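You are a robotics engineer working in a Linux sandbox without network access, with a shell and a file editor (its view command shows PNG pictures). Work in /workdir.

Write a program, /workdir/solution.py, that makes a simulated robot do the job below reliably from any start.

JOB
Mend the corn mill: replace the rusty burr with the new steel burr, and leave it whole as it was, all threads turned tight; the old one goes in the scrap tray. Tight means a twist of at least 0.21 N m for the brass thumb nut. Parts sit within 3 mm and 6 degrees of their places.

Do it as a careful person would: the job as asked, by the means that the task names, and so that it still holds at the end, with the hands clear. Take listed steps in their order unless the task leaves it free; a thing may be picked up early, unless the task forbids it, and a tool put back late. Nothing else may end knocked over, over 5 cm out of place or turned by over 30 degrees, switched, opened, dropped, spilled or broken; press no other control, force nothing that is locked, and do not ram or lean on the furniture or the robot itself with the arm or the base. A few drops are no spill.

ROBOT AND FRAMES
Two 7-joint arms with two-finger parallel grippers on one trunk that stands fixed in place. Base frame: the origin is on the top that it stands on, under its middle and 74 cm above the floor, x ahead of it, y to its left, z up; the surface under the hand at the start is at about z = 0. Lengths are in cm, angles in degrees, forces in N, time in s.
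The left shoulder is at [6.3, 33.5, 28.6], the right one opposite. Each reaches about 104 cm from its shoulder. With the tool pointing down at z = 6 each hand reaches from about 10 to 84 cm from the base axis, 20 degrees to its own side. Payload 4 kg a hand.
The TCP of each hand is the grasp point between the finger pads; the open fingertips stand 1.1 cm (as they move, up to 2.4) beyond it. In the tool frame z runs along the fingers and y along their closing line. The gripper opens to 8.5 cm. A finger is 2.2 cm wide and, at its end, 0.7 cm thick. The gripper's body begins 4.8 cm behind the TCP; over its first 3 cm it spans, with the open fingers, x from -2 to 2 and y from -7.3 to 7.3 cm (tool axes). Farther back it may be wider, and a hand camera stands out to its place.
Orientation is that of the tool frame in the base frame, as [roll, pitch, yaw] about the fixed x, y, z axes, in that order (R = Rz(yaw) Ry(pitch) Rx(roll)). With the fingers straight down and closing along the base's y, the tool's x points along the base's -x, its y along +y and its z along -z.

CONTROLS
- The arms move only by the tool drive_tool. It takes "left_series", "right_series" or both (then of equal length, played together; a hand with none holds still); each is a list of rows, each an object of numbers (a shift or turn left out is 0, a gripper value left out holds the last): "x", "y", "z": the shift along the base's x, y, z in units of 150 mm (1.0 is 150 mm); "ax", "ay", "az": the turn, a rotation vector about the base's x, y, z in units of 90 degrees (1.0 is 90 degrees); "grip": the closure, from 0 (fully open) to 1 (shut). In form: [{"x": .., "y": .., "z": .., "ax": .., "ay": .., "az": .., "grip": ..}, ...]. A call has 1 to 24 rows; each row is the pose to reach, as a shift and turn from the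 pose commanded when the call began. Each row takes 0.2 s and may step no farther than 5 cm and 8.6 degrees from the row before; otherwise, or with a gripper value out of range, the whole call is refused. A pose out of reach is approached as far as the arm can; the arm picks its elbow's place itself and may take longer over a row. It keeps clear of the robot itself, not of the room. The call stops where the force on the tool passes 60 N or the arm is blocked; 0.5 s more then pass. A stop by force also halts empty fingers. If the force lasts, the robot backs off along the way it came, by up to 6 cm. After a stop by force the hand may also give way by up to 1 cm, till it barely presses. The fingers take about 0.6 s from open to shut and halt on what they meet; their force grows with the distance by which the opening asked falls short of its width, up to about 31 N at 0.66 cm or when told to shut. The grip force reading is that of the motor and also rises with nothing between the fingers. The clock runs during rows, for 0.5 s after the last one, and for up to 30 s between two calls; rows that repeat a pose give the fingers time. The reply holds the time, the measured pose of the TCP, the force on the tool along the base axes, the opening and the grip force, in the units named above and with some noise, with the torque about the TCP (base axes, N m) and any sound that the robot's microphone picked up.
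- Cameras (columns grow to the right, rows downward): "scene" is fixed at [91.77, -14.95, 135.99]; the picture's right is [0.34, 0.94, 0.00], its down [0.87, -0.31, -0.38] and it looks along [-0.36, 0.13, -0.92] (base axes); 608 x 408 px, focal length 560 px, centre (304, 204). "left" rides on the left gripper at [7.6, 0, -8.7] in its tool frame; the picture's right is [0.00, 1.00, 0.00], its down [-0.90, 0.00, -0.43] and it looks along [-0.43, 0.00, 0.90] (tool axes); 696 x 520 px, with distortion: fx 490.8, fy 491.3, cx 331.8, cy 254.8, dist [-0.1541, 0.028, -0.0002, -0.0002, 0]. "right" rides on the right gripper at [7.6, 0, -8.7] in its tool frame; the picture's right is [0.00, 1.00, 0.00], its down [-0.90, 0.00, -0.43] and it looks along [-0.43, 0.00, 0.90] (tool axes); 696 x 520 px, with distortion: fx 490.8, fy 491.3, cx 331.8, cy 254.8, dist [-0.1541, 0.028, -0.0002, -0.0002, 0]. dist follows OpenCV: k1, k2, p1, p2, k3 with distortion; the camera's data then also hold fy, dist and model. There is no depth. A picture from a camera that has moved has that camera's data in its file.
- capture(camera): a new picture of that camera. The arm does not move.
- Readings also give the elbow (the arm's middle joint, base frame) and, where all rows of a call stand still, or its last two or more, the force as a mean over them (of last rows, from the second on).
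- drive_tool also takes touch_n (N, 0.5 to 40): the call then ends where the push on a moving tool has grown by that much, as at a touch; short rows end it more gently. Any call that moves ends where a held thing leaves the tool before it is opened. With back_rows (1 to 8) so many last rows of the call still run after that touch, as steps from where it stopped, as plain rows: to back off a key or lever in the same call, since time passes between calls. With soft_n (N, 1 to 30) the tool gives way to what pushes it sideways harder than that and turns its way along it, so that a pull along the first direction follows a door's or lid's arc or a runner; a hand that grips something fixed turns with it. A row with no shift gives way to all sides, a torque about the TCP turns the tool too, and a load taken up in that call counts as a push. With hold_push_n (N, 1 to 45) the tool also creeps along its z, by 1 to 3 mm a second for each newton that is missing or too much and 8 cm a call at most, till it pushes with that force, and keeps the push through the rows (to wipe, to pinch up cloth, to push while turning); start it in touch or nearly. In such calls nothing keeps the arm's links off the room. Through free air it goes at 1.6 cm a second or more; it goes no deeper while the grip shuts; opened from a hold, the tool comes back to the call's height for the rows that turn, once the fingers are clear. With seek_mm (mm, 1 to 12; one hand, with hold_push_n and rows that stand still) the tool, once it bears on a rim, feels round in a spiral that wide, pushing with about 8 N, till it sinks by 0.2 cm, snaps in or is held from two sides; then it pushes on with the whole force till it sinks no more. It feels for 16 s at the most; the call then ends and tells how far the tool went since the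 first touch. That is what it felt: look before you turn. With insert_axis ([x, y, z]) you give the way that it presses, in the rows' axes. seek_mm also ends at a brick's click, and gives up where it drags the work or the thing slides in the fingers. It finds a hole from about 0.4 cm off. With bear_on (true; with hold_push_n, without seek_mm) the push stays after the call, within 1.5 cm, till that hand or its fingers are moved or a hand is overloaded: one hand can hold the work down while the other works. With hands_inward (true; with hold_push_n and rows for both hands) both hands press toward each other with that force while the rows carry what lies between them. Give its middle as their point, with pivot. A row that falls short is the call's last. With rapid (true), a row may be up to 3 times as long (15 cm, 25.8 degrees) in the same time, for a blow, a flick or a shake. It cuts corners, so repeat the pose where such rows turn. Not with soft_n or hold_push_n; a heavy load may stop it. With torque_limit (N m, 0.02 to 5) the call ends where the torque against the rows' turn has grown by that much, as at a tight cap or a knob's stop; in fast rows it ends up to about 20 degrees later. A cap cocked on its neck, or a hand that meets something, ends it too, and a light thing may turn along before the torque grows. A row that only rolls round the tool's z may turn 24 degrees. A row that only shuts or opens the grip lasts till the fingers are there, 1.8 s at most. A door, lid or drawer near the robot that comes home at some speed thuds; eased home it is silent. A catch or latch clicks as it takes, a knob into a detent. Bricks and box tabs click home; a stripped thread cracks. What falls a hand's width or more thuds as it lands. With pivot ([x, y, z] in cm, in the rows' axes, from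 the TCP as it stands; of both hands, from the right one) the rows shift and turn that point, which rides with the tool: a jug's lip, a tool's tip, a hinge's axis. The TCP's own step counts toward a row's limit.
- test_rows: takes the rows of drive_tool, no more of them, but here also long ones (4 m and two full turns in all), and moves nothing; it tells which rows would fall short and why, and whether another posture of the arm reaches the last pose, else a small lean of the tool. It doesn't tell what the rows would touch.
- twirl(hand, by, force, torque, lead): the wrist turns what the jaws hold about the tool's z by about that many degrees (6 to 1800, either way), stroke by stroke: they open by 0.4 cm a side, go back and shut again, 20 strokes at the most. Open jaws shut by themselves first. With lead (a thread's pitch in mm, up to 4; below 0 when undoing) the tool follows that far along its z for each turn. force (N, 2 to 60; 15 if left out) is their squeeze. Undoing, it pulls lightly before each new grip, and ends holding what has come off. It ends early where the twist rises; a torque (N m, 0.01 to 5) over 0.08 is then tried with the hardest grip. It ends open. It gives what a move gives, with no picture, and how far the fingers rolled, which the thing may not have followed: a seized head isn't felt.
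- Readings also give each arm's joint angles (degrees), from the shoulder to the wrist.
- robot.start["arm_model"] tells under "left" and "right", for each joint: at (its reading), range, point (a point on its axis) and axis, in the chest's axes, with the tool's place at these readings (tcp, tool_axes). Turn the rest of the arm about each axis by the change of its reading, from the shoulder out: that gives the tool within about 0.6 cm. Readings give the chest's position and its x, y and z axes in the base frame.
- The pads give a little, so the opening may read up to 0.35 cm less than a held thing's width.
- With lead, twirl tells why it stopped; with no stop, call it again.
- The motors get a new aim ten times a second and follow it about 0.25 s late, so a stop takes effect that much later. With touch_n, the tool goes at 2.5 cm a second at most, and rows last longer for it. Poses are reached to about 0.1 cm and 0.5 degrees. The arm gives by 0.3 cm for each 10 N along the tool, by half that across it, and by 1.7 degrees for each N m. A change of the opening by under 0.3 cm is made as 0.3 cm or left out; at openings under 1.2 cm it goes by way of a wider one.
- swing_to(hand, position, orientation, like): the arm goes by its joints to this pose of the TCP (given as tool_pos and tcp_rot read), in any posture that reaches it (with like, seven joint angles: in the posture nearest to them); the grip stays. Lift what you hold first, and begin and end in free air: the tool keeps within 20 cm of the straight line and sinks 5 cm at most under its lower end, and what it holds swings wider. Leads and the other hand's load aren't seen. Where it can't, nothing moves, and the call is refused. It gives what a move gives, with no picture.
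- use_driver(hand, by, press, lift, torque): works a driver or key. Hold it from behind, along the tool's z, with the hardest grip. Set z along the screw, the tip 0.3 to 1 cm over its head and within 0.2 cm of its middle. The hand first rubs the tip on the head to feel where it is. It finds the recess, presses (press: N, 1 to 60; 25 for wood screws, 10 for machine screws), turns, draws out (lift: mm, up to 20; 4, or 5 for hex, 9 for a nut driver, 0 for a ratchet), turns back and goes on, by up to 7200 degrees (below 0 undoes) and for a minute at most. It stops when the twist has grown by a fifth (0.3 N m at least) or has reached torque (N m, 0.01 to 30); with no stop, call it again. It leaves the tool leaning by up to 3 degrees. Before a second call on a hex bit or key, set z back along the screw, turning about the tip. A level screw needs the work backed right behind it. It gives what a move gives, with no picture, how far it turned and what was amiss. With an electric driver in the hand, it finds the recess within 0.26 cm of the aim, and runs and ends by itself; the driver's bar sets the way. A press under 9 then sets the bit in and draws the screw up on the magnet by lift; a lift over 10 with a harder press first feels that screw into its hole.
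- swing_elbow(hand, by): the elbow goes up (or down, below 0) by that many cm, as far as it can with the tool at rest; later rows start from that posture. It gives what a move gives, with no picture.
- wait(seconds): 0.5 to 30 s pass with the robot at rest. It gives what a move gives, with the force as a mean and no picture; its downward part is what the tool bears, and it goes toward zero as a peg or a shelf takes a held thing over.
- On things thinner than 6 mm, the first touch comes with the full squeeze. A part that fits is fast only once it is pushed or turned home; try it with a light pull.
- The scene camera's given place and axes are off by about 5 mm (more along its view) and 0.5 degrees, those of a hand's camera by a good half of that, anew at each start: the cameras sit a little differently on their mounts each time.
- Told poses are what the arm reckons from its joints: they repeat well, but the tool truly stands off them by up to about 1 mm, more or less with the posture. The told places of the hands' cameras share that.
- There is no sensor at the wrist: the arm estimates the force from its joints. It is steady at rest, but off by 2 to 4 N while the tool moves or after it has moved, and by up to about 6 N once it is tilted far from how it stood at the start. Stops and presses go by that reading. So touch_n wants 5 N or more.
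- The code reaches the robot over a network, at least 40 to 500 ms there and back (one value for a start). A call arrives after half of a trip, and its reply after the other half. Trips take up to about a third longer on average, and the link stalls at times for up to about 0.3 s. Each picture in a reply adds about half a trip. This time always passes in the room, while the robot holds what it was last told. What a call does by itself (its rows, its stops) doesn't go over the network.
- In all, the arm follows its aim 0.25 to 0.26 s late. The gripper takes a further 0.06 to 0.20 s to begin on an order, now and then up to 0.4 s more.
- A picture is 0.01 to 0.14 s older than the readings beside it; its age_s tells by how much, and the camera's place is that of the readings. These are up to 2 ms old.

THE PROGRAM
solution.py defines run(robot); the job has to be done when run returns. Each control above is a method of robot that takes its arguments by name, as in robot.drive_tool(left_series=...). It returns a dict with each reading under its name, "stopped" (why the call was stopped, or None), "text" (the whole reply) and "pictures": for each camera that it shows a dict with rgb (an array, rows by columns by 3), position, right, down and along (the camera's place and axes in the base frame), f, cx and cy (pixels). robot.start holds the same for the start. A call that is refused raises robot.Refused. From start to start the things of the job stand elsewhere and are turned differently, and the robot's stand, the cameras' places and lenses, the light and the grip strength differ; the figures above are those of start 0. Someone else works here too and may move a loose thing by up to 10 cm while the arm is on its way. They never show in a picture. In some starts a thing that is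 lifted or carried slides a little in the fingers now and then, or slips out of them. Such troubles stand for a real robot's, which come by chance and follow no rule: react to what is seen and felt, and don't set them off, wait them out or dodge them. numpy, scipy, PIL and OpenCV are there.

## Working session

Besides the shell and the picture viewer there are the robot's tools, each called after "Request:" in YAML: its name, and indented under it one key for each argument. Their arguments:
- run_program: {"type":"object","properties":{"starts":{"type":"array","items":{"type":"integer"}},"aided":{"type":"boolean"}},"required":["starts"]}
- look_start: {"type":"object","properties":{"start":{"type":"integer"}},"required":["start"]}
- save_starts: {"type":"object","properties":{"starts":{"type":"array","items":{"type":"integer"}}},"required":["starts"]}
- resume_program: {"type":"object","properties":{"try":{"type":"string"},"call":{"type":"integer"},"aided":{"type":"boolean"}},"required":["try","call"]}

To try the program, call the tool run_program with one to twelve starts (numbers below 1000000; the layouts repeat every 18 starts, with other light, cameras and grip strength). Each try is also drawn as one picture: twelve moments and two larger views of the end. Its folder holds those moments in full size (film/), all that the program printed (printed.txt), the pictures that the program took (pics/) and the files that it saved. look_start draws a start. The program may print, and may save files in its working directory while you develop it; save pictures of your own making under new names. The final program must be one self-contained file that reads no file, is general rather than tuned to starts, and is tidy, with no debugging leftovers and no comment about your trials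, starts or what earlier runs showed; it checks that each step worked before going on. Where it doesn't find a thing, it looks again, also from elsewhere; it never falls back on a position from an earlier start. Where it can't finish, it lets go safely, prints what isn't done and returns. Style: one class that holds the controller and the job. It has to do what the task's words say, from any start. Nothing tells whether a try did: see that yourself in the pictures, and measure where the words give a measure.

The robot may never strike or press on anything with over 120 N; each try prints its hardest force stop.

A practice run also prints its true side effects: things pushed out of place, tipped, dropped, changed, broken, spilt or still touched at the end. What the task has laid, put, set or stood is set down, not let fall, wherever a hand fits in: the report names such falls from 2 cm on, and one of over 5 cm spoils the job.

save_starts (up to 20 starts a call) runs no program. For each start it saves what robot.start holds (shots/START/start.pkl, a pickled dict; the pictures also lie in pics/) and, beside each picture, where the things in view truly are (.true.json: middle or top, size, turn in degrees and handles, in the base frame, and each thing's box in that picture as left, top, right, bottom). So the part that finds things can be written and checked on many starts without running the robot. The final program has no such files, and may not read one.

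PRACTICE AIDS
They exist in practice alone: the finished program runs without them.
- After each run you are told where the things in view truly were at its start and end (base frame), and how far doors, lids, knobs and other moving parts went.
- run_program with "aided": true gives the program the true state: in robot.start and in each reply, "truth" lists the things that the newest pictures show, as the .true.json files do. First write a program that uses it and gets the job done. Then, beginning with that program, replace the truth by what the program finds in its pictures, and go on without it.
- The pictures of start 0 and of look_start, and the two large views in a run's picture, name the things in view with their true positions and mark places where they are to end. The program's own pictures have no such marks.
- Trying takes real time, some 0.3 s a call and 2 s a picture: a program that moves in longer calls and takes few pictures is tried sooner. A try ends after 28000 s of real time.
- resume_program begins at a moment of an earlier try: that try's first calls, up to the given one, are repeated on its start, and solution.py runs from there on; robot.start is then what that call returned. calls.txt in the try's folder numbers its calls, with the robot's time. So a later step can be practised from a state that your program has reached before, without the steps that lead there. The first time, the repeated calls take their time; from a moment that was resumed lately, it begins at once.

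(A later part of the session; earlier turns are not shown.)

```bash
cd /workdir; cat src/a_vision.py
```

```text
"""Mend the corn mill: take it apart, change the burr, and build it up again.

Lengths are in cm and angles in degrees. A part's origin is the middle of its bore at its underside.
A tool pose is [x, y, z, azimuth, lean, roll]: the azimuth is the bearing of the camera's side of the
hand, and a lean tips the fingers toward that bearing.
"""
from types import SimpleNamespace

import cv2
import numpy as np
from scipy.spatial.transform import Rotation

AHEAD, LEFT, UP = np.eye(3)
WOOD, STEEL, IRON, BRASS, RED, RUST, PAPER, HIDDEN = (1 << k for k in range(8))


# ---------------------------------------------------------------- geometry

def unit(azimuth):
    return np.array([np.cos(np.radians(azimuth)), np.sin(np.radians(azimuth)), 0.0])


def bearing(v):
    return np.degrees(np.arctan2(v[1], v[0]))


def wrap(angle, period=360.0):
    return (angle + period / 2) % period - period / 2


def turn(vector):
    return Rotation.from_rotvec(vector, degrees=True).as_matrix()


def place_of(p, R):
    """A thing's place; its yaw is told by an axis that lies about level."""
    yaw = bearing(R[:, 0]) if abs(R[2, 0]) < 0.6 else bearing(R[:, 1]) - 90
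    return SimpleNamespace(p=np.array(p, float), R=R, yaw=yaw, tilt=np.degrees(np.arccos(np.clip(R[2, 2], -1, 1))))


def placing(p, yaw=0.0):
    """An upright thing's place."""
    return SimpleNamespace(p=np.array(p, float), R=turn(yaw * UP), yaw=yaw, tilt=0.0)


def on_its_side(at):
    return 45 < at.tilt < 135


def spread_out(points, at):
    """Points of a thing in the base frame; further columns are kept."""
    points = np.array(points, float)
    points[:, :3] = points[:, :3] @ at.R.T + at.p
    return points


# ---------------------------------------------------------------- what the things look like
# An edge sample is [point, tangent, side it is seen from]; a patch is [point, colours, wanted or not].

WALL = None


def ring(radius, z, count=30, x=0.0, side=UP):
    """A circle on a face that looks to a side, or round a wall."""
    return np.array([[*(radius * unit(a) + [x, 0, z]), *unit(a + 90), *(unit(a) if side is WALL else side)]
                     for a in np.arange(count) * 360 / count])


def line(a, b, count, side=UP):
    a, b = np.array(a, float), np.array(b, float)
    return np.array([[*(a + (b - a) * (k + 0.5) / count), *((b - a) / np.linalg.norm(b - a)), *side]
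                     for k in range(count)])


def repeated(edges, times, first=0.0):
    return np.vstack([(edges.reshape(-1, 3) @ turn((first + k * 360 / times) * UP).T).reshape(-1, 9)
                      for k in range(times)])


def shifted(samples, x=0.0, y=0.0, z=0.0):
    return samples + np.pad([x, y, z], (0, samples.shape[1] - 3))


def hexagon(flats, z, count):
    return repeated(line((flats / 2, -flats / 4.2, z), (flats / 2, flats / 4.2, z), count), 6)


def stripe(start, end, width, z, count, y=0.0):
    return np.vstack([line((start, y + s, z), (end, y + s, z), count) for s in (-width / 2, width / 2)])


def oblong(x, y, z, corner):
    return repeated(np.vstack([line((x, corner - y, z), (x, y - corner, z), 12),
                               line((corner - x, y, z), (x - corner, y, z), 12)]), 2)


def patches(samples, colours, wanted=True):
    return np.array([[*s[:3], colours, wanted] for s in samples])


def shape(edges, colours, size, period):
    """A thing as it stands; a fit needs so many of its edge samples in view for a full score."""
    edges = np.vstack(edges)
    return SimpleNamespace(edges=edges, patches=np.vstack(colours), size=size, period=period,
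                           enough=0.4 * len(edges), rest=placing((0, 0, 0)))


def burr_shape(colour, face):
    return shape([ring(2.8, 2.2, 48), hexagon(1.68, 2.2, 6), repeated(stripe(1.5, 2.5, 0.14, 2.2, 2, 0.4), 18)],
                 [patches(ring(1.25, 2.2, 6), face), patches(ring(2.25, 2.2, 18), face),
                  patches(ring(3.9, 0.0, 12), colour, False)], 2.8, 60)


NUT_EDGES = [ring(1.35, 1.8), ring(0.42, 1.8), ring(1.49, 0.7, side=WALL)]
ARM_EDGES = [stripe(1.8, 8.5, 1.54, 0.73, 14), ring(0.91, 5.24, 14, x=10)]
SPOKE_EDGES = [stripe(1.4, 3.5, 0.4, 3.42, 6), line((3.6, -0.15, 3.42), (3.6, 0.15, 3.42), 3),
               *(line((1.8, 0.2 * s, 2.85), (3.2, 0.2 * s, 2.85), 4, (0, s, 0)) for s in (-1, 1))]
FUNNEL_EDGES = [ring(6.19, 5.85), ring(6.19, 5.28, side=WALL), ring(5.78, 5.85), ring(3.33, 3.05),
                repeated(np.vstack(SPOKE_EDGES), 3, 30)]
PLATE_EDGES = [oblong(7.47, 5.98, 0.68, 0.6)] + [shifted(hexagon(1.17, 1.36, 1), x, y)
                                                  for x in (-6.2, 6.2) for y in (-4.7, 4.7)]
LEAFLET_LEAN = np.array([0.0, 13.5, 26.5])
SHAPES = {
    'nut': shape(NUT_EDGES, [patches(ring(0.9, 1.8, 8), BRASS), patches(ring(1.3, 1.2, 8), BRASS),
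                             patches(ring(0.15, 1.8, 3), WOOD, False), patches(ring(2.5, 0.6, 10), BRASS, False)], 1.5, 0),
    'crank': shape([ring(1.4, 1.6), ring(1.4, 0.0, side=WALL), hexagon(1.06, 1.6, 5), *ARM_EDGES],
                   [patches(ring(1.0, 1.6, 8), IRON), patches(stripe(2, 8, 0.8, 0.7, 5), IRON),
                    patches(stripe(2.5, 8, 3.2, 0.7, 4), IRON, False),
                    patches(ring(0.6, 4.5, 4, x=10), WOOD | RUST)], 6.0, 360),
    'hopper': shape([*FUNNEL_EDGES, ring(1.3, 7.7, 24), ring(0.74, 7.7, 24)],
                    [patches(ring(4.4, 4.3, 12), STEEL), patches(ring(5.6, 5.6, 16), STEEL),
                     patches(ring(7.2, 5.5, 16), STEEL, False)], 4.0, 120),
    'steel burr': burr_shape(STEEL, STEEL | IRON),
    'rusty burr': burr_shape(RUST, RUST),
    'tray': shape([oblong(6.43, 5.48, 2.35, 1.2)],
                  [patches(oblong(5.3, 4.3, 1.0, 0)[::2], STEEL | RUST), patches(ring(2.5, 0.4, 6), STEEL | RUST),
                   patches(oblong(7.6, 6.6, 1.5, 0)[::2], STEEL, False)], 6.0, 180),
    'bare mill': shape([*PLATE_EDGES, ring(4.59, 6.9), ring(3.98, 6.9), ring(0.3, 17.4, 16)],
                       [patches(ring(4.3, 6.9, 12), RED), patches(stripe(-7, 7, 7, 0.8, 2), RED)], 6.0, 180),
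    'mill': shape([*PLATE_EDGES, shifted(np.vstack(FUNNEL_EDGES), z=6.2), shifted(np.vstack(ARM_EDGES), z=14),
                   shifted(np.vstack(NUT_EDGES), z=15.6)],
                  [patches(ring(5.2, 11.3, 16), STEEL), patches(ring(0.9, 17.4, 6), BRASS),
                   patches(stripe(2.5, 8.5, 0.6, 14.7, 4), IRON), patches(oblong(6.8, 5.3, 0.8, 1.5)[::4], RED),
                   patches(oblong(9.5, 8, 0, 0)[::6], RED, False)], 6.0, 360),
    'leaflet': shape([line((-21, 0, 0), (21, 0, 0), 24), line((-21, 13.5, 26.5), (21, 13.5, 26.5), 12)]
                     + [line((x, 0, 0), (x, 13.5, 26.5), 16) for x in (-21, 21)],
                     [patches(line((-21, 0, 0), (21, 0, 0), 10)[:, :3] + k * LEAFLET_LEAN, colours, wanted)
                      for k, colours, wanted in ((0.03, PAPER, True), (0.3, WOOD, False), (0.55, PAPER, True),
                                                 (0.95, PAPER, True))]
                     + [patches(line((x, 0, 0), (x, 13.5, 26.5), 6), PAPER, abs(x) < 21) for x in (-23, -20, 20, 23)]
                     + [patches(line((-21, -1.5, 0), (21, -1.5, 0), 12), WOOD)], 15.0, 360),
}


def outline(profile, side, count, x=0.0):
    """The outline of a turned wall, given as pairs of radius and height, seen from one side."""
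    return np.vstack([shifted(line(r * across + z * UP, r2 * across + z2 * UP, count, side), x)
                      for (r, z), (r2, z2) in zip(profile, profile[1:]) for across in np.cross([side, -side], UP)])


def turned(profile, count):
    """The edges of a turned wall that has tipped ahead."""
    return np.vstack([outline(profile, -AHEAD, count), *(ring(r, z, side=WALL) for r, z in profile)])


def underside(*circles):
    return np.vstack([ring(r, z, side=-UP) for r, z in circles])


def fallen(tilt, height, edges, colours, size, period=360, enough=0.8):
    """A thing that has fallen over by a tilt (a rotation vector), which leaves its origin at a height."""
    edges, R = np.vstack(edges), turn(tilt)
    points = edges[:, :3] @ R.T
    round_it = np.array([points[np.argmax(points @ unit(a))] + 1.3 * unit(a) for a in range(0, 360, 30)]) @ R
    thing = shape([edges], [*colours, patches(round_it, colours[0][0, 3], False)], size, period)
    thing.enough, thing.rest = enough * (edges[:, 6:] @ R[2] > 0.5).sum(), place_of(height * UP, R)
    return thing


def lying_crank(side):
    knob = outline([(0.8, 0.8), (1.25, 2.2), (1.4, 3.6), (0.91, 5.24)], side * LEFT, 4, x=10)
    hub = [ring(1.4, 1.6), underside((1.4, 0)), ring(1.4, 0, side=WALL), ring(1.4, 1.6, side=WALL)]
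    arm = [line((1.8, 0.77 * side, z), (8.5, 0.77 * side, z), 14, side * LEFT) for z in (0, 0.73)]
    colours = [patches(stripe(2, 9, 0.8, 0.36, 6), IRON), patches(ring(1.0, 0.8, 8), IRON),
               patches(outline([(0.7, 1.2), (1.0, 4.0)], LEFT, 3, x=10), RUST),
               *(patches(stripe(2.5, 7.5, 0, z, 3), IRON | STEEL, False) for z in (-1.2, 1.9))]
    return fallen(82 * side * AHEAD, 1.3, [knob, *hub, *arm], colours, 6.0)


def lying_burr(colour):
    return fallen(90 * LEFT, 2.8, [turned([(2.8, 0), (2.8, 2.2)], 6), SHAPES['steel burr'].edges, underside((2.8, 0))],
                  [patches(ring(2.1, 1.1, 12), colour)], 2.8)


NUT_COLOURS = [patches(ring(1.15, 1.2, 8), BRASS), patches(ring(0.7, 0.3, 6), BRASS)]
FALLEN = {
    'nut': [fallen(90 * LEFT, 1.5, [turned([(1.0, 0), (1.0, 0.5), (1.5, 0.75), (1.5, 1.7)], 3), *NUT_EDGES[:2],
                                    underside((0.42, 0), (1.0, 0))], NUT_COLOURS, 1.5),
            fallen(180 * LEFT, 1.8, [underside((0.42, 0), (1.0, 0), (1.5, 0.75))], NUT_COLOURS, 1.5, 0)],
    'crank': [lying_crank(1), lying_crank(-1)],
    'hopper': [fallen(68 * LEFT, 3.55, [*(ring(r, z, 48, side=WALL)[17:32] for r, z in ((3.78, 0), (3.78, 3.0), (5.9, 5.85))),
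                                       ring(5.82, 5.9, 20), ring(0.74, 7.7, 12), outline([(1.3, 6.5), (1.3, 7.7)], -AHEAD, 5)],
                      [patches(stripe(-3.2, -2.4, w, z, 1), STEEL | IRON) for w in (1.5, 4.5) for z in (0.7, 2.0)]
                      + [patches(stripe(-0.8, 0.8, 1, 7, 2), STEEL | IRON), patches(stripe(3, 5, 4, 5.7, 1), STEEL | IRON)], 4.0),
               fallen(180 * LEFT, 7.5, [underside((3.78, 0), (3.36, 0), (1.3, 2.8), (0.76, 2.8), (6.2, 5.6))],
                      [patches(ring(r, z, 12), STEEL | IRON) for r, z in ((3.57, 0), (1.03, 2.8), (5.4, 4.8))], 8.0, 0)],
    'steel burr': [lying_burr(STEEL | IRON),
                   fallen(180 * LEFT, 2.2, [ring(2.8, 0, 48, side=-UP), hexagon(1.68, 0, 6) * np.repeat([1, -1], [8, 1])],
                          [patches(ring(r, 0, 12), STEEL) for r in (1.4, 2.25)], 2.8, 60, enough=1.4)],
    'rusty burr': [lying_burr(RUST)],
}


# ---------------------------------------------------------------- pictures

def colour_labels(image):
    """Colour flags for each pixel, with the colour cast taken out by the table's wood."""
    logs = np.log(image + 4)
    redness, yellowness, light = logs[..., 0] - logs[..., 1], logs[..., 1] - logs[..., 2], image.max(axis=2)
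    woody = (abs(redness - 0.18) < 0.11) & (abs(yellowness - 0.36) < 0.13) & (light > 90)
    if woody.mean() > 0.05:
        redness, yellowness = redness + 0.17 - np.median(redness[woody]), yellowness + 0.33 - np.median(yellowness[woody])
    glare = (image[..., :2].min(axis=2) > 205) & (redness < 0.09)
    wood = (abs(redness - 0.19) < 0.12) & (abs(yellowness - 0.37) < 0.15) & (light > 55)
    return (WOOD * wood
            + STEEL * ((redness < 0.08) & (redness + yellowness < 0.17) & (light > 55))
            + IRON * ((redness < 0.12) & (yellowness < 0.16) & (light < 110))
            + BRASS * ((yellowness > 0.6) | (yellowness - redness > 0.4) | glare)
            + RED * ((redness > 0.36) & (yellowness < 0.2))
            + RUST * ((redness > 0.3) & (abs(yellowness - 0.38) < 0.22))
            + PAPER * ((abs(redness - 0.03) < 0.08) & (abs(yellowness - 0.1) < 0.11) & (light > 95))).astype(np.uint8)


def view_of(picture):
    """A picture with its camera, its colour flags and its grain (the edges' direction, as a doubled angle)."""
    image = cv2.GaussianBlur(np.asarray(picture['rgb'], np.float32), (0, 0), 0.7)
    gx, gy = (cv2.Sobel(image, -1, k, 1 - k, scale=1 / 8) for k in (1, 0))
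    xx, yy, xy = (cv2.GaussianBlur((a * b).sum(axis=2), (0, 0), 0.8) for a, b in ((gx, gx), (gy, gy), (gx, gy)))
    labels = colour_labels(image)
    bare = cv2.erode(labels & WOOD, np.ones((5, 5), np.uint8))
    axes = np.array([picture['right'], picture['down'], picture['along']]).T
    return SimpleNamespace(
        image=image, labels=labels, grain=np.dstack([yy - xx, -2 * xy]) * ((1 - bare) / (xx + yy + 60))[..., None],
        p=np.array(picture['position'], float), R=Rotation.from_matrix(axes).as_matrix(),
        focal=np.array([picture['f'], picture.get('fy', picture['f'])]), centre=np.array([picture['cx'], picture['cy']]),
        dist=np.array(picture.get('dist', np.zeros(5)), float))


def remounted(view, change):
    """The view with its camera shifted and turned in its own axes."""
    return SimpleNamespace(**dict(vars(view), p=view.p + view.R @ change[:3], R=view.R @ turn(change[3:])))


def project(view, points):
    c = (points - view.p) @ view.R
    x, y = (c[..., k] / np.maximum(c[..., 2], 1e-3) for k in (0, 1))
    r = np.minimum(x * x + y * y, 1.5)
    k1, k2, p1, p2, k3 = view.dist
    g = 1 + r * (k1 + r * (k2 + r * k3))
    return np.stack([x * g + 2 * p1 * x * y + p2 * (r + 2 * x * x),
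                     y * g + p1 * (r + 2 * y * y) + 2 * p2 * x * y], axis=-1) * view.focal + view.centre


def hide(view, points):
    """Flag the pixels that a convex body covers."""
    points = points[(points - view.p) @ view.R[:, 2] > 0.5 * np.linalg.norm(points - view.p, axis=1)]
    if len(points):
        cv2.fillConvexPoly(view.labels, cv2.convexHull(np.round(project(view, points)).astype(np.int32)), HIDDEN)


def fingertip(opening):
    """How far the fingertips stand beyond the TCP."""
    return 2.35 - 1.2 * (opening / 8.5) ** 2.5


def hide_fingers(view, hand, opening):
    y, tip = opening / 2, fingertip(opening)
    for side in (-1, 1):
        for solid in ([(y, tip), (y + 0.9, tip), (y + 1.7, tip - 1.9), (y, tip - 3.8), (y + 1.7, tip - 3.8)],
                      [(y + 0.1, tip - 3.2), (y + 2.4, tip - 3.2), (7.3, -5.0), (y * 0.8, -5.5)]):
            hide(view, spread_out([(x, side * a, b) for a, b in solid for x in (-1.1, 1.2)], hand))


def top_only(view, bodies):
    """The view with some convex bodies hidden, and all that lies beyond the top."""
    wood = cv2.morphologyEx(view.labels & WOOD, cv2.MORPH_OPEN, np.ones((11, 11), np.uint8))
    if wood.any():
        cv2.fillConvexPoly(wood, cv2.convexHull(cv2.findNonZero(wood)), WOOD)
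    view = SimpleNamespace(**dict(vars(view), labels=np.where(wood, view.labels, HIDDEN).astype(np.uint8)))
    for points in bodies:
        hide(view, points)
    return view


def labels_at(view, uv):
    height, width = view.labels.shape
    u, v = np.round(uv[..., 0]).astype(int), np.round(uv[..., 1]).astype(int)
    inside = (u > 1) & (u < width - 2) & (v > 1) & (v < height - 2)
    return np.where(inside, view.labels[v * inside, u * inside], HIDDEN)


def read_at(layer, uv):
    return cv2.remap(layer, np.clip(uv, -9, 9999).astype(np.float32), None, cv2.INTER_LINEAR)


def edges_in(view, edges, p, R):
    """Pixels, directions and visibility of a thing's edge samples, for one place or a stack of places."""
    points, tangents, sides = (edges[:, k:k + 3] @ np.swapaxes(R, -1, -2) for k in (0, 3, 6))
    points = points + p[..., None, :]
    uv = project(view, points)
    along = project(view, points + 0.02 * tangents) - uv
    sight = view.p - points
    seen = ((sight * sides).sum(axis=-1) > 0.15 * np.linalg.norm(sight, axis=-1)) & (labels_at(view, uv) != HIDDEN)
    return uv, along / (np.linalg.norm(along, axis=-1, keepdims=True) + 1e-12), seen


def along_grain(grain, along):
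    return grain[..., 0] * (along[..., 0] ** 2 - along[..., 1] ** 2) + grain[..., 1] * 2 * along[..., 0] * along[..., 1]


def colour_score(views, thing, p, R):
    """How well the colours agree at a stack of places; both the thing and its surroundings have to."""
    points = thing.patches[:, :3] @ np.swapaxes(R, -1, -2) + p[:, None]
    labels = np.array([labels_at(view, project(view, points)) for view in views])
    seen, wanted = labels != HIDDEN, thing.patches[:, 4] > 0
    agree = (((labels & thing.patches[:, 3].astype(int)) > 0) == wanted) & seen
    score = agree[..., wanted].sum(axis=(0, 2)) / np.maximum(seen[..., wanted].sum(axis=(0, 2)), 0.5 * wanted.sum())
    return score * (1 - (seen & ~agree)[..., ~wanted].sum(axis=(0, 2)) / (seen[..., ~wanted].sum(axis=(0, 2)) + 4))


def edge_score(views, thing, p, R, blur):
    """How well the edges agree at a stack of places, with the pictures' edges smeared by blur cm."""
    total, count = 0.0, 0
    for view in views:
        pixels = max(0.5, blur * view.focal[0] / np.linalg.norm(p[0] - view.p))
        uv, along, seen = edges_in(view, thing.edges, p, R)
        grain = read_at(cv2.GaussianBlur(view.grain, (0, 0), pixels), uv)
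        total += (along_grain(grain, along) * seen).sum(axis=1) * (1 + pixels / 3)
        count += seen.sum(axis=1)
    return total / np.maximum(count, thing.enough)


def nearest_edges(view, edges, p, R, reach):
    """For each edge sample the picture's nearest edge within reach pixels: place, normal, weight, visibility."""
    uv, along, seen = edges_in(view, edges, p, R)
    normal = along[:, ::-1] * [1, -1]
    steps = np.arange(-reach - 1, reach + 1.01, 0.5)
    across = uv[:, None] + steps[:, None] * normal[:, None]
    profile = sum(read_at(view.image, across + k * along[:, None]) for k in (-1.5, 0, 1.5)) / 3
    slope = np.linalg.norm(profile[:, 2:] - profile[:, :-2], axis=2)
    before, here, after, steps = slope[:, :-2], slope[:, 1:-1], slope[:, 2:], steps[2:-2]
    grain = read_at(view.grain, across[:, 2:-2])
    parallel = along_grain(grain, along[:, None]) > 0.8 * np.linalg.norm(grain, axis=2)
    weight = ((here >= before) & (here > after) & parallel) * here ** 2 / (here ** 2 + 25)
    best = np.arange(len(uv)), np.argmax(weight * np.exp(-(steps / reach) ** 2), axis=1)
    fraction = np.clip(0.25 * (before - after)[best] / np.minimum((before - 2 * here + after)[best], -1e-6), -0.3, 0.3)
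    return uv + (steps[best[1]] + fraction)[:, None] * normal, normal, weight[best] * seen, seen


def displaced(guess, x, azimuth):
    """Places reached from a guess by shifts and turns, given along and across a bearing."""
    axes = turn(azimuth * UP)
    return guess.p + x[..., :3] @ axes.T, turn(x[..., 3:6] @ axes.T) @ guess.R


def refine(views, thing, guess, doubt, azimuth=0.0, first=np.zeros(6), mount_doubt=np.zeros(6), reaches=(5, 3, 2, 2)):
    """Fit a thing's place (and the camera's mount) to the pictures' edges; a doubt of 0 fixes that freedom."""
    doubt, x = np.array([*doubt, *mount_doubt], float), np.array([*first, *np.zeros(6)])
    free = np.flatnonzero(doubt)

    def state(x):
        return [remounted(view, x[6:]) for view in views], *displaced(guess, x, azimuth)

    def misses(x):
        cameras, p, R = state(x)
        points = thing.edges[:, :3] @ R.T + p
        return np.concatenate([((project(c, points) - m[0]) * m[1]).sum(axis=1) for c, m in zip(cameras, matches)])

    for reach in reaches:
        cameras, p, R = state(x)
        matches = [nearest_edges(camera, thing.edges, p, R, reach) for camera in cameras]
        weight, seen = (np.concatenate([m[k] for m in matches]) for k in (2, 3))
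        miss, step = misses(x), np.zeros(len(free))
        slope = np.array([misses(x + 0.001 * doubt[k] * np.eye(12)[k]) - miss for k in free]).T * 1000
        for _ in range(4):
            trust = 0.3 * weight / (1 + ((miss + slope @ step) / (0.4 * reach)) ** 2) ** 2
            step = -np.linalg.solve(slope.T @ (trust[:, None] * slope) + np.eye(len(free)),
                                    slope.T @ (trust * miss) + x[free] / doubt[free])
        x[free] += step * doubt[free]
    cameras, p, R = state(x)
    return SimpleNamespace(**vars(place_of(p, R)), x=x,
                           edges=(weight / (1 + (misses(x) / 1.2) ** 4)).sum() / max(seen.sum(), thing.enough),
                           colours=colour_score(cameras, thing, p[None], R[None])[0])


def search(views, thing, guess, bounds, azimuth=0.0):
    """The best place of a thing within bounds of a guess: by colour first, then by ever sharper edges."""
    random = np.random.default_rng(0)
    bounds = np.array([*bounds[:5], min(bounds[5], thing.period / 2)], float)
    scale = np.array([1, 1, 1] + [57.3 / thing.size] * 3)
    step = min(bounds[0] / 2, max(0.6, thing.size / 7))
    count = int(np.clip(np.prod(np.maximum(1.5 * bounds / scale / step, 1)), 1000, 60000))
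    x = random.uniform(-1, 1, (count, 6)) * bounds * (np.arange(count) > 0)[:, None]
    x = x[np.argsort(-colour_score(views, thing, *displaced(guess, x, azimuth)))[:1000], None]
    for keep in (64, 32, 16, 10, 6, 4, 3, 3):
        p, R = displaced(guess, x.reshape(-1, 6), azimuth)
        score = (colour_score(views, thing, p, R) + edge_score(views, thing, p, R, 0.6 * step)).reshape(len(x), -1)
        order = np.argsort(-score.max(axis=1))[:keep]
        parents = x[order, score.argmax(axis=1)[order]]
        noise = random.normal(size=(keep, 640 // keep, 6)) * np.minimum(step * scale, bounds / 2)
        noise[:, 0] = 0
        x, step = np.clip(parents[:, None] + noise, -bounds, bounds), 0.65 * step
    fits = [refine(views, thing, guess, bounds / 2, azimuth, first, reaches=(8, 5, 3, 2, 2)) for first in parents]
    best = max(fits, key=merit)
    spun = np.array([[*best.x[:5], yaw] for yaw in np.arange(-bounds[5], bounds[5] + 1)])
    first = spun[np.argmax(edge_score(views, thing, *displaced(guess, spun, azimuth), 0.03))]
    return max(best, refine(views, thing, guess, bounds / 2, azimuth, first), key=merit)


def merit(fit):
    return fit.edges + 0.3 * fit.colours


def plausible(fit):
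    return fit.edges > 0.38 and fit.colours > 0.4


def best_lie(view, name, guess, reach, floor_under):
    """The best fit of a part that has fallen, over all the ways in which it can come to lie or lean."""
    fits = []
    for thing in (SHAPES[name], *FALLEN[name]):
        start = place_of(guess.p * [1, 1, 0] + thing.rest.p, thing.rest.R)
        fit = search([view], thing, start, [reach, reach, 0, 0, 0, 180])
        fit.p[2] = thing.rest.p[2] + floor_under(fit.p)
        fit = search([view], thing, fit, [1.5 * thing.size, 1.5 * thing.size, 0, 0, 0, 180])
        if guess.tilt > 6 and np.linalg.norm(guess.R[2] - thing.rest.R[2]) < 0.45:
            as_before = search([view], thing, guess, [2, 2, 0, 0, 0, 20])
            fit = as_before if merit(as_before) > merit(fit) - 0.08 else fit
        for rise in (thing.size / 4, 0):
            leaning = search([view], thing, fit, [1.5, 1.5, rise, 20, 20, 10])
            if leaning.p[2] > thing.rest.p[2] - 0.2:
                break
        fits.append(leaning if merit(leaning) > merit(fit) + 0.1 else fit)
    return max(fits, key=lambda fit: merit(fit) * min(fit.colours, 0.7))
```

```bash
cd /workdir; sed -n 1,470p src/b_job.py
```

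```text
# ---------------------------------------------------------------- the hand, the parts and the room they need
# A post is [x, y, top, radius]; a ball is [x, y, z, radius].

SIDES = {'left': 1, 'right': -1}
SPINDLE_TOP, THREAD_START, LEAD = 17.4, 16.3, 0.125
SEATS = {'nut': 15.6, 'crank': 14.0, 'hopper': 6.2, 'steel burr': 6.2, 'rusty burr': 6.2}
TRAY_FLOOR, PLATE_TOP = 0.4, 0.7
TWISTS = (0.35, 0.35, 0.35, 0.31, 0.31, 0.27, 0.27)     # N m; the lower ones are for fingers that slip
CRANK_DRAG = 3.0                                        # how far the nut takes the crank round with it
ROBOT_POSTS = np.array([[6, 33, 99, 7], [6, -33, 99, 9], [-1, 0, 99, 4], [2, 0, 15, 7]], float)     # for the left arm
BURR_POSTS = [(0, 0, 2.2, 2.8)]
POSTS = {
    'nut': [(0, 0, 1.8, 1.6)],
    'crank': [(0, 0, 1.6, 1.4), *((x, 0, 1, 1) for x in (2.5, 4.2, 6, 7.7)), (10, 0, 5.4, 1.4)],
    'hopper': [(0, 0, 5.85, 6.2), (0, 0, 7.7, 1.4)],
    'steel burr': BURR_POSTS,
    'rusty burr': BURR_POSTS,
    'tray': [(x, y, 2.5, 2.7) for x in (-4.3, -1.4, 1.4, 4.3) for y in (-3.3, 0, 3.3)],
    'mill': [(0, 0, 7, 5), (0, 0, SPINDLE_TOP, 0.8), (0, -6, 5, 2.2), (0, -8, 4.2, 2),
             *((x, y, 1.4, 0.7) for x in (-6.2, 6.2) for y in (-4.7, 4.7)),
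             *((x, y, PLATE_TOP, 1.8) for x in np.linspace(-5.9, 5.9, 6) for y in np.linspace(-4.4, 4.4, 5))],
    'leaflet': [(x, y + 1.5, min(26.5, 2 * y + 4), 1.8) for x in np.arange(-20, 21, 2.5) for y in np.arange(0, 17, 2.5)],
}


def grip_of(width, opening, point=(0, 0, 0), height=0.0, sides=(), back=0.0, lean=0.0, spin=0.0):
    """A way to hold a part: the TCP's height over a point of it and distance behind that, the azimuths at which
    the pads lie flat on it, and how far it may spin in them."""
    return SimpleNamespace(width=width, opening=opening, point=np.array(point), height=height,
                           sides=np.array(sides, float), back=back, lean=lean, spin=spin)


# The spindle stands far above a seated burr, so the hand takes that from aslant.
BURR_GRIP = grip_of(5.55, 6.6, height=3.05, sides=range(10, 360, 20), back=0.4, lean=33, spin=9)
GRIPS = {
    'nut': grip_of(3.0, 4.3, height=2.9, sides=range(0, 360, 15)),
    'crank': grip_of(1.6, 3.2, height=2.5, sides=[180], back=2.8, spin=5),
    'hopper': grip_of(2.45, 4.0, height=7.8, sides=[a + b for a in range(0, 360, 60) for b in (-7.5, 7.5)], spin=20),
    'steel burr': BURR_GRIP,
    'rusty burr': BURR_GRIP,
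}
# A part that has fallen over, or lies in a corner, is pinched across something round.
PINCHES = {
    'nut': grip_of(3.0, 4.4, (0, 0, 1.25)),
    'crank': grip_of(2.7, 4.6, (10, 0, 3.5)),
    'hopper': grip_of(2.5, 4.2, (0, 0, 6.9)),
    'upturned hopper': grip_of(7.5, 8.5, (0, 0, 1.2)),
    'steel burr': grip_of(5.55, 6.8, (0, 0, 1.1)),
    'rusty burr': grip_of(5.55, 6.8, (0, 0, 1.1)),
}


def balls_of(name, at):
    return spread_out([(x, y, radius, radius) for x, y, _, radius in POSTS[name]], at)


def posts_of(name, at):
    if at.tilt < 45:
        return spread_out(POSTS[name], at)
    return np.array([(x, y, z + radius, radius) for x, y, z, radius in balls_of(name, at)])


def bodies_of(posts, at):
    """The corners of a prism round each post."""
    return [spread_out([[x, y, z] + (radius + 0.4) * unit(a) for z in (0, min(top, 30)) for a in range(0, 360, 24)], at)
            for x, y, top, radius in posts]


def pose_of(p, azimuth, lean=0.0):
    return np.array([*p, azimuth, lean, 0.0])


def raised(pose, height, spin=0.0):
    return pose + [0, 0, height, spin, 0, 0]


def tool_axes(pose):
    return Rotation.from_euler('xyz', [180 + pose[5], -pose[4], pose[3]], degrees=True).as_matrix()


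def drawn_back(pose, distance):
    return pose - np.pad(distance * tool_axes(pose)[:, 2], (0, 3))


def hand_at(pose):
    return SimpleNamespace(p=pose[:3], R=tool_axes(pose))


def grasp_of(grip, at, azimuth):
    return pose_of(at.p - grip.back * unit(azimuth) + grip.height * UP, azimuth, grip.lean)


def grasps(grip, at):
    return [grasp_of(grip, at, azimuth) for azimuth in at.yaw + grip.sides]


def pinches(name, at):
    """The grip for a part as it lies, and the poses that take it there with the closing line across its axis."""
    grip = PINCHES['upturned hopper' if name == 'hopper' and at.tilt > 135 else name]
    centre, poses = at.p + at.R @ grip.point, []
    for side in (90, 270) if name == 'crank' else (0, 180) if on_its_side(at) else range(0, 360, 20):
        for lean in (-35, -15, 0, 15, 30, 45):
            axes = tool_axes(pose_of(centre, at.yaw + side, lean))
            lowest = centre[2] + 0.8 * axes[2, 2] - 1.1 * abs(axes[2, 0])
            p = centre - (fingertip(grip.width) - 0.8) * axes[:, 2] + max(0.2 - lowest, 0) * UP
            if grip is not PINCHES['hopper'] or axes[:, 2] @ at.R[:, 2] < -0.3:
                poses.append(pose_of(p, at.yaw + side, lean))
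    return grip, poses


def rocking(at, pose):
    """The change of lean that takes a pinched part to its next lie toward upright, and what speaks against that pose."""
    tipped = np.degrees(np.arctan2(at.R[:, 2] @ unit(pose[3]), at.R[2, 2]))
    wanted, allowed = (np.copysign(95, -pose[4]), 8) if abs(tipped) > 135 else (tipped, 32)
    change = np.clip(pose[4] + wanted, -45, 55) - pose[4]
    if abs(wanted - change) > allowed:
        return 0.0, 20 + excess(-pose[4], 15)
    return change, excess(abs(wanted - change), 10) + excess(-pose[4], 15)


def in_steps(start, stops, step=4.5, spin=8.0):
    """Poses from a start through some stops, at most a step and a spin apart."""
    poses = []
    for stop in stops:
        size = max(np.linalg.norm((stop - start)[:3]) / step, np.linalg.norm((stop - start)[3:]) / spin)
        poses += list(np.linspace(start, stop, int(np.ceil(size - 0.001)) + 1)[1:])
        start = stop
    return poses or [start]


def hand_balls(opening):
    y = opening / 2
    finger = np.array([(0, y + 0.2, 1.0, 1.1), (0, y + 0.7, -0.6, 1.4), (0, y + 1.6, -2.6, 1.8), (0, y / 2 + 3.4, -5.5, 2),
                       (0, 3, -7, 2.3), (6, 2.4, -15.3, 2.7)])
    return np.vstack([finger, finger * [1, -1, 1, 1], (0, 0, -7, 2.3), (0, 0, -12, 4.2), (-4.3, 0, -10, 2.8),
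                      (8.1, 0, -9.8, 2.7), (0, 0, -18, 4.8), (0, 0, -24, 4.8), (0, 0, -31, 5.5)])


def beside(points, posts):
    """The level distance of each point from each post."""
    return np.hypot(points[..., None, 0] - posts[:, 0], points[..., None, 1] - posts[:, 1]) - posts[:, 3]


def clearance(balls, posts):
    aside, above = beside(balls, posts), balls[:, None, 2] - posts[:, 2]
    distance = np.where((aside > 0) & (above > 0), np.hypot(aside, above), np.maximum(aside, above))
    return (distance - balls[:, None, 3]).min()


def excess(value, scale):
    return (np.maximum(value, 0) / scale) ** 2


def strain(shoulder, pose):
    """How awkward a pose is for an arm with its elbow up: cramped, stretched, or the wrist near a limit or straight."""
    fingers = tool_axes(pose)[:, 2]
    wrist = pose[:3] - 31 * fingers - shoulder
    reach, out = np.linalg.norm(wrist), unit(bearing(wrist))
    pitch = np.arcsin(wrist[2] / reach) - np.arccos(np.clip((reach ** 2 + 31.4 ** 2 - 42.1 ** 2) / (62.8 * reach), -1, 1))
    bend = np.degrees(np.arccos(np.clip(fingers @ (out * np.cos(pitch) + UP * np.sin(pitch)), -1, 1)))
    backward = np.degrees(np.arcsin(np.clip(fingers @ (UP * np.cos(pitch) - out * np.sin(pitch)), -1, 1)))
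    return (excess(33 - reach, 3) + excess(reach - 64, 4) + excess(bend - 90, 10) + excess(28 - bend, 6)
            + excess(backward + 10, 10) + excess(abs(pose[3] - bearing(wrist)) - 110, 40))


class MillMender:
    """The controller and the job. A step that goes wrong raises RuntimeError and is tried again."""

    def __init__(self, robot):
        self.robot, self.reply = robot, robot.start
        self.hand = self.shoulder = self.aim = None
        self.mount = np.zeros(6)            # the hand camera's offset from its told place
        self.first_sight = None             # the view in which the mill was found, and its place in that view
        self.at, self.mislaid = {}, set()   # where things stand, and which have to be looked for first
        self.tumbled = set()                # the parts that may have fallen over
        self.spots = {}                     # where parts are laid aside
        self.held = self.grip = None        # the held part's name, and the grip
        self.hold = None                    # its place in the tool frame; that frame is upright when it is set down
        self.table = None                   # a map of the distance to the end of the bare top
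        self.stroke = None                  # the azimuths between which the hand can turn over the spindle
        self.run_down = 0.0                 # how far the nut has been turned on

    # ------------------------------------------------------------ moving

    def call(self, control, **arguments):
        reply = getattr(self.robot, control)(**arguments)
        if 't' in reply:
            self.reply = reply
        return reply

    def read(self, name):
        return self.reply[f'{self.hand}_{name}']

    def measured(self):
        roll, pitch, yaw = self.read('tcp_rot')
        return np.array([*self.read('tool_pos'), self.aim[3] + wrap(yaw - self.aim[3]), -pitch, wrap(roll - 180)])

    def outward(self, p):
        return bearing(p[:3] - self.shoulder)

    def series(self, poses, opening=None):
        """The rows that lead from the aim through some poses."""
        rows, last = [], np.zeros(3)
        grip = {} if opening is None else {'grip': float(np.clip(1 - opening / 8.53, 0, 1))}
        for pose in poses:
            spin = Rotation.from_matrix(tool_axes(pose) @ tool_axes(self.aim).T).as_rotvec(degrees=True)
            long_way = spin * (1 - 360 / max(np.linalg.norm(spin), 1e-9))
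            last = spin if np.linalg.norm(spin - last) < np.linalg.norm(long_way - last) else long_way
            values = np.r_[(pose - self.aim)[:3] / 15, last / 90].round(7).tolist()
            rows.append(dict(zip(('x', 'y', 'z', 'ax', 'ay', 'az'), values), **grip))
        return {f'{self.hand}_series': rows}

    def move(self, *stops, step=4.5, spin=8.0, opening=None, **feel):
        """Move through some stops. Returns False at a touch that was felt for; any other halt is a trouble."""
        poses = in_steps(self.aim, stops, step, spin)
        while poses:
            count = min(24, len(poses))
            while count > 1 and abs(poses[count - 1][3] - self.aim[3]) > 110 and np.any(poses[count - 1][4:] != self.aim[4:]):
                count -= 1
            stopped = self.call('drive_tool', **self.series(poses[:count], opening), **feel)['stopped']
            self.aim, poses = poses[count - 1], poses[count:]
            off = self.measured() - self.aim
            short = np.linalg.norm(off[:3]) > 0.7 or np.linalg.norm(off[3:]) > 5
            if stopped or short:
                self.aim = self.measured()
            self.check_hold()
            if (stopped or short) and not feel:
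                raise RuntimeError(stopped or 'the arm fell short')
            if stopped or short:
                return False
        return True

    def jaws(self, opening):
        self.call('drive_tool', **self.series([self.aim], opening))
        return self.read('gripper_width')

    def reachable(self, stops):
        poses = in_steps(self.aim, stops, 200, 60)
        return len(poses) <= 24 and f'{self.hand} hand would fall short' not in self.call('test_rows', **self.series(poses))

    def use(self, hand):
        """Work with one hand, lifted clear; the other waits high up at its own side."""
        shifts = {}
        for name, side in SIDES.items():
            p = np.array(self.reply[f'{name}_tool_pos'])
            shifts[name] = max(46 - p[2], 0) * UP if name == hand else [36, 46 * side, 52] - p
        count = int(max(map(np.linalg.norm, shifts.values())) / 4.8) + 1
        self.call('drive_tool', **{f'{name}_series': [dict(zip('xyz', (shift * (k + 1) / count / 15).tolist()))
                                                      for k in range(count)] for name, shift in shifts.items()})
        self.hand, self.shoulder = hand, np.array([6.3, 33.5 * SIDES[hand], 28.6])
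        self.take_bearings()

    def take_bearings(self):
        """Aim where the hand is, with its azimuth counted from the arm's outward direction."""
        self.aim = pose_of(self.shoulder, self.outward(np.array(self.read('tool_pos'))))
        self.aim = self.measured()

    def swing_over(self, p):
        """Swing into a plain posture, with the camera looking straight down on a place."""
        azimuth = float(self.outward(p))
        self.call('swing_to', hand=self.hand, position=[float(p[0]), float(p[1]), 46.0], orientation=[180, -25, azimuth],
                  like=[-SIDES[self.hand] * azimuth, 15, 0, 80, 0, 70, 0])
        self.take_bearings()
        self.check_hold()

    def regroup(self):
        """Rise clear of everything and swing over the middle of the work."""
        mill = self.at['mill']
        if self.aim[2] < 40:
            nearer = np.array([*(0.75 * self.aim[:2] + 0.25 * mill.p[:2]), 41, *self.aim[3:]])
            self.move(*self.route([nearer], self.read('gripper_width')))
        self.swing_over(mill.p + 8 * unit(mill.yaw))

    # ------------------------------------------------------------ planning

    def posts(self, site=None):
        """What stands in the way, leaving out the things at the site that is being worked on."""
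        things = [posts_of(name, at) for name, at in self.at.items()
                  if site is None or np.linalg.norm((at.p - site)[:2]) > 1.5]
        return np.vstack([ROBOT_POSTS * [1, SIDES[self.hand], 1, 1], *things])

    def route(self, stops, opening):
        """A way through some stops that arches over whatever stands in between."""
        body, posts = hand_balls(opening), self.posts()
        posts = posts[posts[:, 2] < 40]
        if self.held:
            body = np.vstack([body, balls_of(self.held, self.hold)])
        way, corners = [self.aim], [0]
        for stop in stops:
            way += in_steps(way[-1], [stop], 1.5)
            corners.append(len(way) - 1)
        way = np.array(way)
        for pose in way:
            balls = spread_out(body, hand_at(pose))
            room = balls[:, 3:] + 1.3
            pose[2] += np.where(beside(balls, posts) < room, posts[:, 2] + room - balls[:, 2:3], 0).max(initial=0)
        peaks = [0]
        while peaks[-1] < len(way) - 1:
            rises = way[peaks[-1] + 1:, 2] - way[peaks[-1], 2]
            slopes = rises / np.arange(1, len(rises) + 1)
            peaks.append(peaks[-1] + 1 + np.flatnonzero(slopes > slopes.max() - 1e-6)[-1])
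        way[:, 2] = np.interp(np.arange(len(way)), peaks, way[peaks, 2])
        way = [self.aim, *way[sorted({*peaks, *corners})], stops[-1]]
        return [a for a, b in zip(way[1:-1], way) if np.abs(a - b).max() > 0.05 and np.abs(a - way[-1]).max() > 0.05] + way[-1:]

    def way_over(self, pose, height, opening):
        """The easiest way to a height over a pose from which the arm can go down to it, or None."""
        end = raised(pose, height)
        halfway = (self.aim + end) / 2 * [1, 1, 1, 1, 0, 0]
        over_mill = pose_of(self.at['mill'].p + 30 * UP, halfway[3])
        ways = [self.route(stops, opening) for stops in ([end], [halfway, end], [over_mill, end])]
        ways.sort(key=lambda way: sum(1 + min(strain(self.shoulder, a), 20) for a in in_steps(self.aim, way)))
        if self.held:
            # Going straight up and down leaves only the clear top under a part.
            top = max(stop[2] for stop in ways[0])
            ways.insert(0, [*(raised(stop, top - stop[2]) for stop in (self.aim, *ways[0])), end])
        return next((way for way in ways if self.reachable(way + [pose])), None)

    def ranked(self, poses, opening, posts, bother=None):
        """Costs and poses, the easiest and roomiest first, wound either way round; those that don't fit are left out."""
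        body, rated = hand_balls(opening), []
        for pose in poses:
            room, out = clearance(spread_out(body, hand_at(pose)), posts), self.outward(pose)
            for azimuth in out + wrap(pose[3] - out) + np.array([0, -360, 360]):
                wound = raised(pose, 0, azimuth - pose[3])
                if room > -0.7 and abs(azimuth - out) < 200 and abs(azimuth - self.aim[3]) < 350:
                    cost = strain(self.shoulder, wound) + strain(self.shoulder, raised(wound, 8)) + excess(2 - room, 0.6)
                    rated.append((cost + (bother(wound) if bother else 0), wound))
        return sorted(rated, key=lambda entry: entry[0] + abs(entry[1][3] - self.aim[3]) / 150)

    def travel(self, poses, height=0.0, site=None, opening=None, bother=None):
        """Go to a height over the handiest of some poses, and return that pose."""
        width = opening or self.read('gripper_width')
        if abs(self.read('joint angles')[4]) > 105:
            self.regroup()
        elif self.read('elbow')[2] < 42:
            self.call('swing_elbow', hand=self.hand, by=8)
        for first_try in (True, False):
            for _, pose in self.ranked(poses, width, self.posts(site), bother)[:10]:
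                way = self.way_over(pose, height, width)
                if way:
                    self.move(*way, opening=opening)
                    return pose
            if first_try:
                self.regroup()
        raise RuntimeError('the arm finds no way there')

    def map_table(self, views):
        """Map the top round the mill, a cell to a cm: how far it is from each cell to where no wood was seen."""
        cells = np.dstack([*np.meshgrid(np.arange(-45, 46), np.arange(-45, 46)), np.zeros((91, 91))]) + self.at['mill'].p
        wood = np.any([labels_at(view, project(view, cells)) & WOOD for view in views], axis=0).astype(np.uint8)
        wood = cv2.morphologyEx(cv2.medianBlur(wood, 3), cv2.MORPH_CLOSE, np.ones((4, 4), np.uint8), borderValue=0)
        self.table = SimpleNamespace(cells=cells, room=cv2.distanceTransform(wood, cv2.DIST_L2, 5))

    def spot_for(self, name):
        """A place on the bare top near the mill, with room to set a part down and to take it up again."""
        if name in self.spots:
            return self.spots[name]
        mill, grip, cells = self.at['mill'], GRIPS[name], self.table.cells
        posts = np.vstack([self.posts()] + [posts_of(other, at) for other, at in self.spots.items()])
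        room = np.minimum(self.table.room, beside(cells, posts).min(axis=2)).astype(np.float32)
        places, options = cells[::2, ::2].reshape(-1, 3), []
        reach = np.linalg.norm((places - self.shoulder)[:, :2], axis=1)
        from_other_arm = np.linalg.norm((places - self.shoulder * [1, -1, 1])[:, :2], axis=1)
        effort = (np.linalg.norm(places - mill.p, axis=1) / 10 + excess(33 - reach, 3) + excess(reach - 64, 3)
                  + excess(21 - from_other_arm, 2))
        if 'steel burr' in self.at and name != 'steel burr':
            effort += excess(9 + POSTS[name][0][3] - np.linalg.norm(places - self.at['steel burr'].p, axis=1), 4)
        for spin in range(-150, 181, 30) if name == 'crank' else [0]:
            feet = spread_out(POSTS[name], placing((0, 0, 0), mill.yaw + spin))
            free = (read_at(room, (places[:, None] + feet[:, :3] - cells[0, 0])[..., :2]) - feet[:, 3]).min(axis=1)
            costs = effort + excess(4.5 - free, 1.6) + abs(spin) / 150
            options += [(costs[k], placing(places[k], mill.yaw + spin)) for k in np.argsort(costs)[:60] if free[k] > 1.2]
        options = [(cost + best[0], at, best[1]) for cost, at in options
                   for best in self.ranked(grasps(grip, at)[::1 if name == 'crank' else 2], grip.opening + 1, posts)[:1]]
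        options.sort(key=lambda option: option[0])
        while options:
            _, at, pose = options[0]
            if self.way_over(pose, 7, grip.opening):
                self.spots[name] = at
                return at
            options = [other for other in options if np.linalg.norm((other[2] - pose) * [1, 1, 0, 0.1, 0, 0]) > 4]
        raise RuntimeError(f'there is no room for the {name}')

    # ------------------------------------------------------------ looking

    def look(self):
        view = remounted(view_of(self.call('capture', camera=self.hand)['pictures'][self.hand]), self.mount)
        hide_fingers(view, hand_at(self.measured()), self.read('gripper_width'))
        return view

    def look_at_scene(self):
        return view_of(self.call('capture', camera='scene')['pictures']['scene'])

    def look_down_on(self, p, side=0.0, distance=29.0):
        """Look at a place from above and to one side, or else from wherever the arm can get to."""
        def poses(spins):
            at_place = [pose_of(p, self.outward(p) + side + spin, lean) for spin in spins for lean in (5, 20, 35)]
            return [drawn_back(pose, distance) for pose in at_place]

        if not self.works(self.travel, poses((0, -30, 30))):
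            self.works(self.travel, poses(range(60, 301, 30)))
        return self.look()

    def on_spindle(self, at):
        return at.p[2] > 5 and np.linalg.norm((at.p - self.at['mill'].p)[:2]) < 1

    def within(self, name, p, half_size):
        return name in self.at and np.all(abs((p - self.at[name].p) @ self.at[name].R)[:2] < half_size)

    def floor_under(self, p):
        return TRAY_FLOOR if self.within('tray', p, (5, 4)) else PLATE_TOP if self.within('mill', p, (7.5, 6)) else 0.0

    def uncluttered(self, view, name):
        """The view without the robot and the things that a part could be taken for."""
        others = set(self.at) - self.mislaid - {name, 'mill'} - ({'tray'} if name == 'rusty burr' else set())
        bodies = [body for other in others for body in bodies_of(POSTS[other], self.at[other])]
        return top_only(view, bodies + bodies_of(ROBOT_POSTS * [1, SIDES[self.hand], 1, 0.75], placing((0, 0, 0))))

    def best_fit(self, name, view, guess, reach):
        """How a thing best fits a view within reach of a guess, along the spindle or over the top."""
        thing = SHAPES[name]
        if self.on_spindle(guess):
            droop = 14 if name == 'crank' else 5
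            fit = search([view], thing, guess, [0.2, 0.2, reach, 1, droop, 25 * reach], guess.yaw)
            fit.p, fit.tilt = self.at['mill'].p + (SEATS[name] if fit.p[2] < SEATS[name] + 0.25 else fit.p[2]) * UP, 0.0
        elif name in self.tumbled:
            fit = best_lie(self.uncluttered(view, name), name, guess, reach, self.floor_under)
        else:
            fit = search([view], thing, guess, [reach, reach, 0, 0, 0, 180])
            floor = self.floor_under(fit.p) if name in GRIPS else 0.0
            if floor != guess.p[2]:
                fit = search([view], thing, placing([*fit.p[:2], floor], fit.yaw), [1, 1, 0, 0, 0, 180])
        return fit

    def note(self, name, fit):
        """Note where a thing is, if it fits well enough."""
        if plausible(fit):
            self.at[name] = place_of(fit.p, fit.R) if fit.tilt > 6 else placing(fit.p, fit.yaw)
            self.mislaid.discard(name)
        return plausible(fit)

    def sight(self, name, view, guess, reach):
        return self.note(name, self.best_fit(name, view, guess, reach))

    def glimpse(self, name, view, guess, reach):
        """Look for a thing in a wide view. How a fallen part lies takes a second look from near by."""
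        fit = self.best_fit(name, view, guess, reach)
        if name in self.tumbled and (plausible(fit) or fit.colours > 0.7):
            fit = self.best_fit(name, self.look_down_on(fit.p, distance=18), fit, 10)
        return self.note(name, fit)

    def where(self, name):
        """Where a thing is. A mislaid one is looked for where it was last, from several sides, and then all round."""
        if name in self.at and name not in self.mislaid:
            return self.at[name]
        mill = self.at['mill']
        last = self.at.pop(name, None) or placing(mill.p + 15 * unit(mill.yaw))
        outlooks = [(last.p, side) for side in (0, 90, -90)]
        outlooks += [(mill.p + 22 * unit(mill.yaw + a), 0) for a in (0, 60, 180, 120)]
        try:
            for p, side in outlooks:
                view = self.look_down_on(p * [1, 1, 0.5], side)
                if name in SEATS and np.linalg.norm((p - mill.p)[:2]) < 4:
                    length = SPINDLE_TOP - SEATS[name] + 1
                    if self.sight(name, view, placing(mill.p + (SPINDLE_TOP + 0.5 - length / 2) * UP, last.yaw), length / 2):
                        return self.at[name]
                if self.glimpse(name, view, placing(p * [1, 1, 0]), 25):
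```

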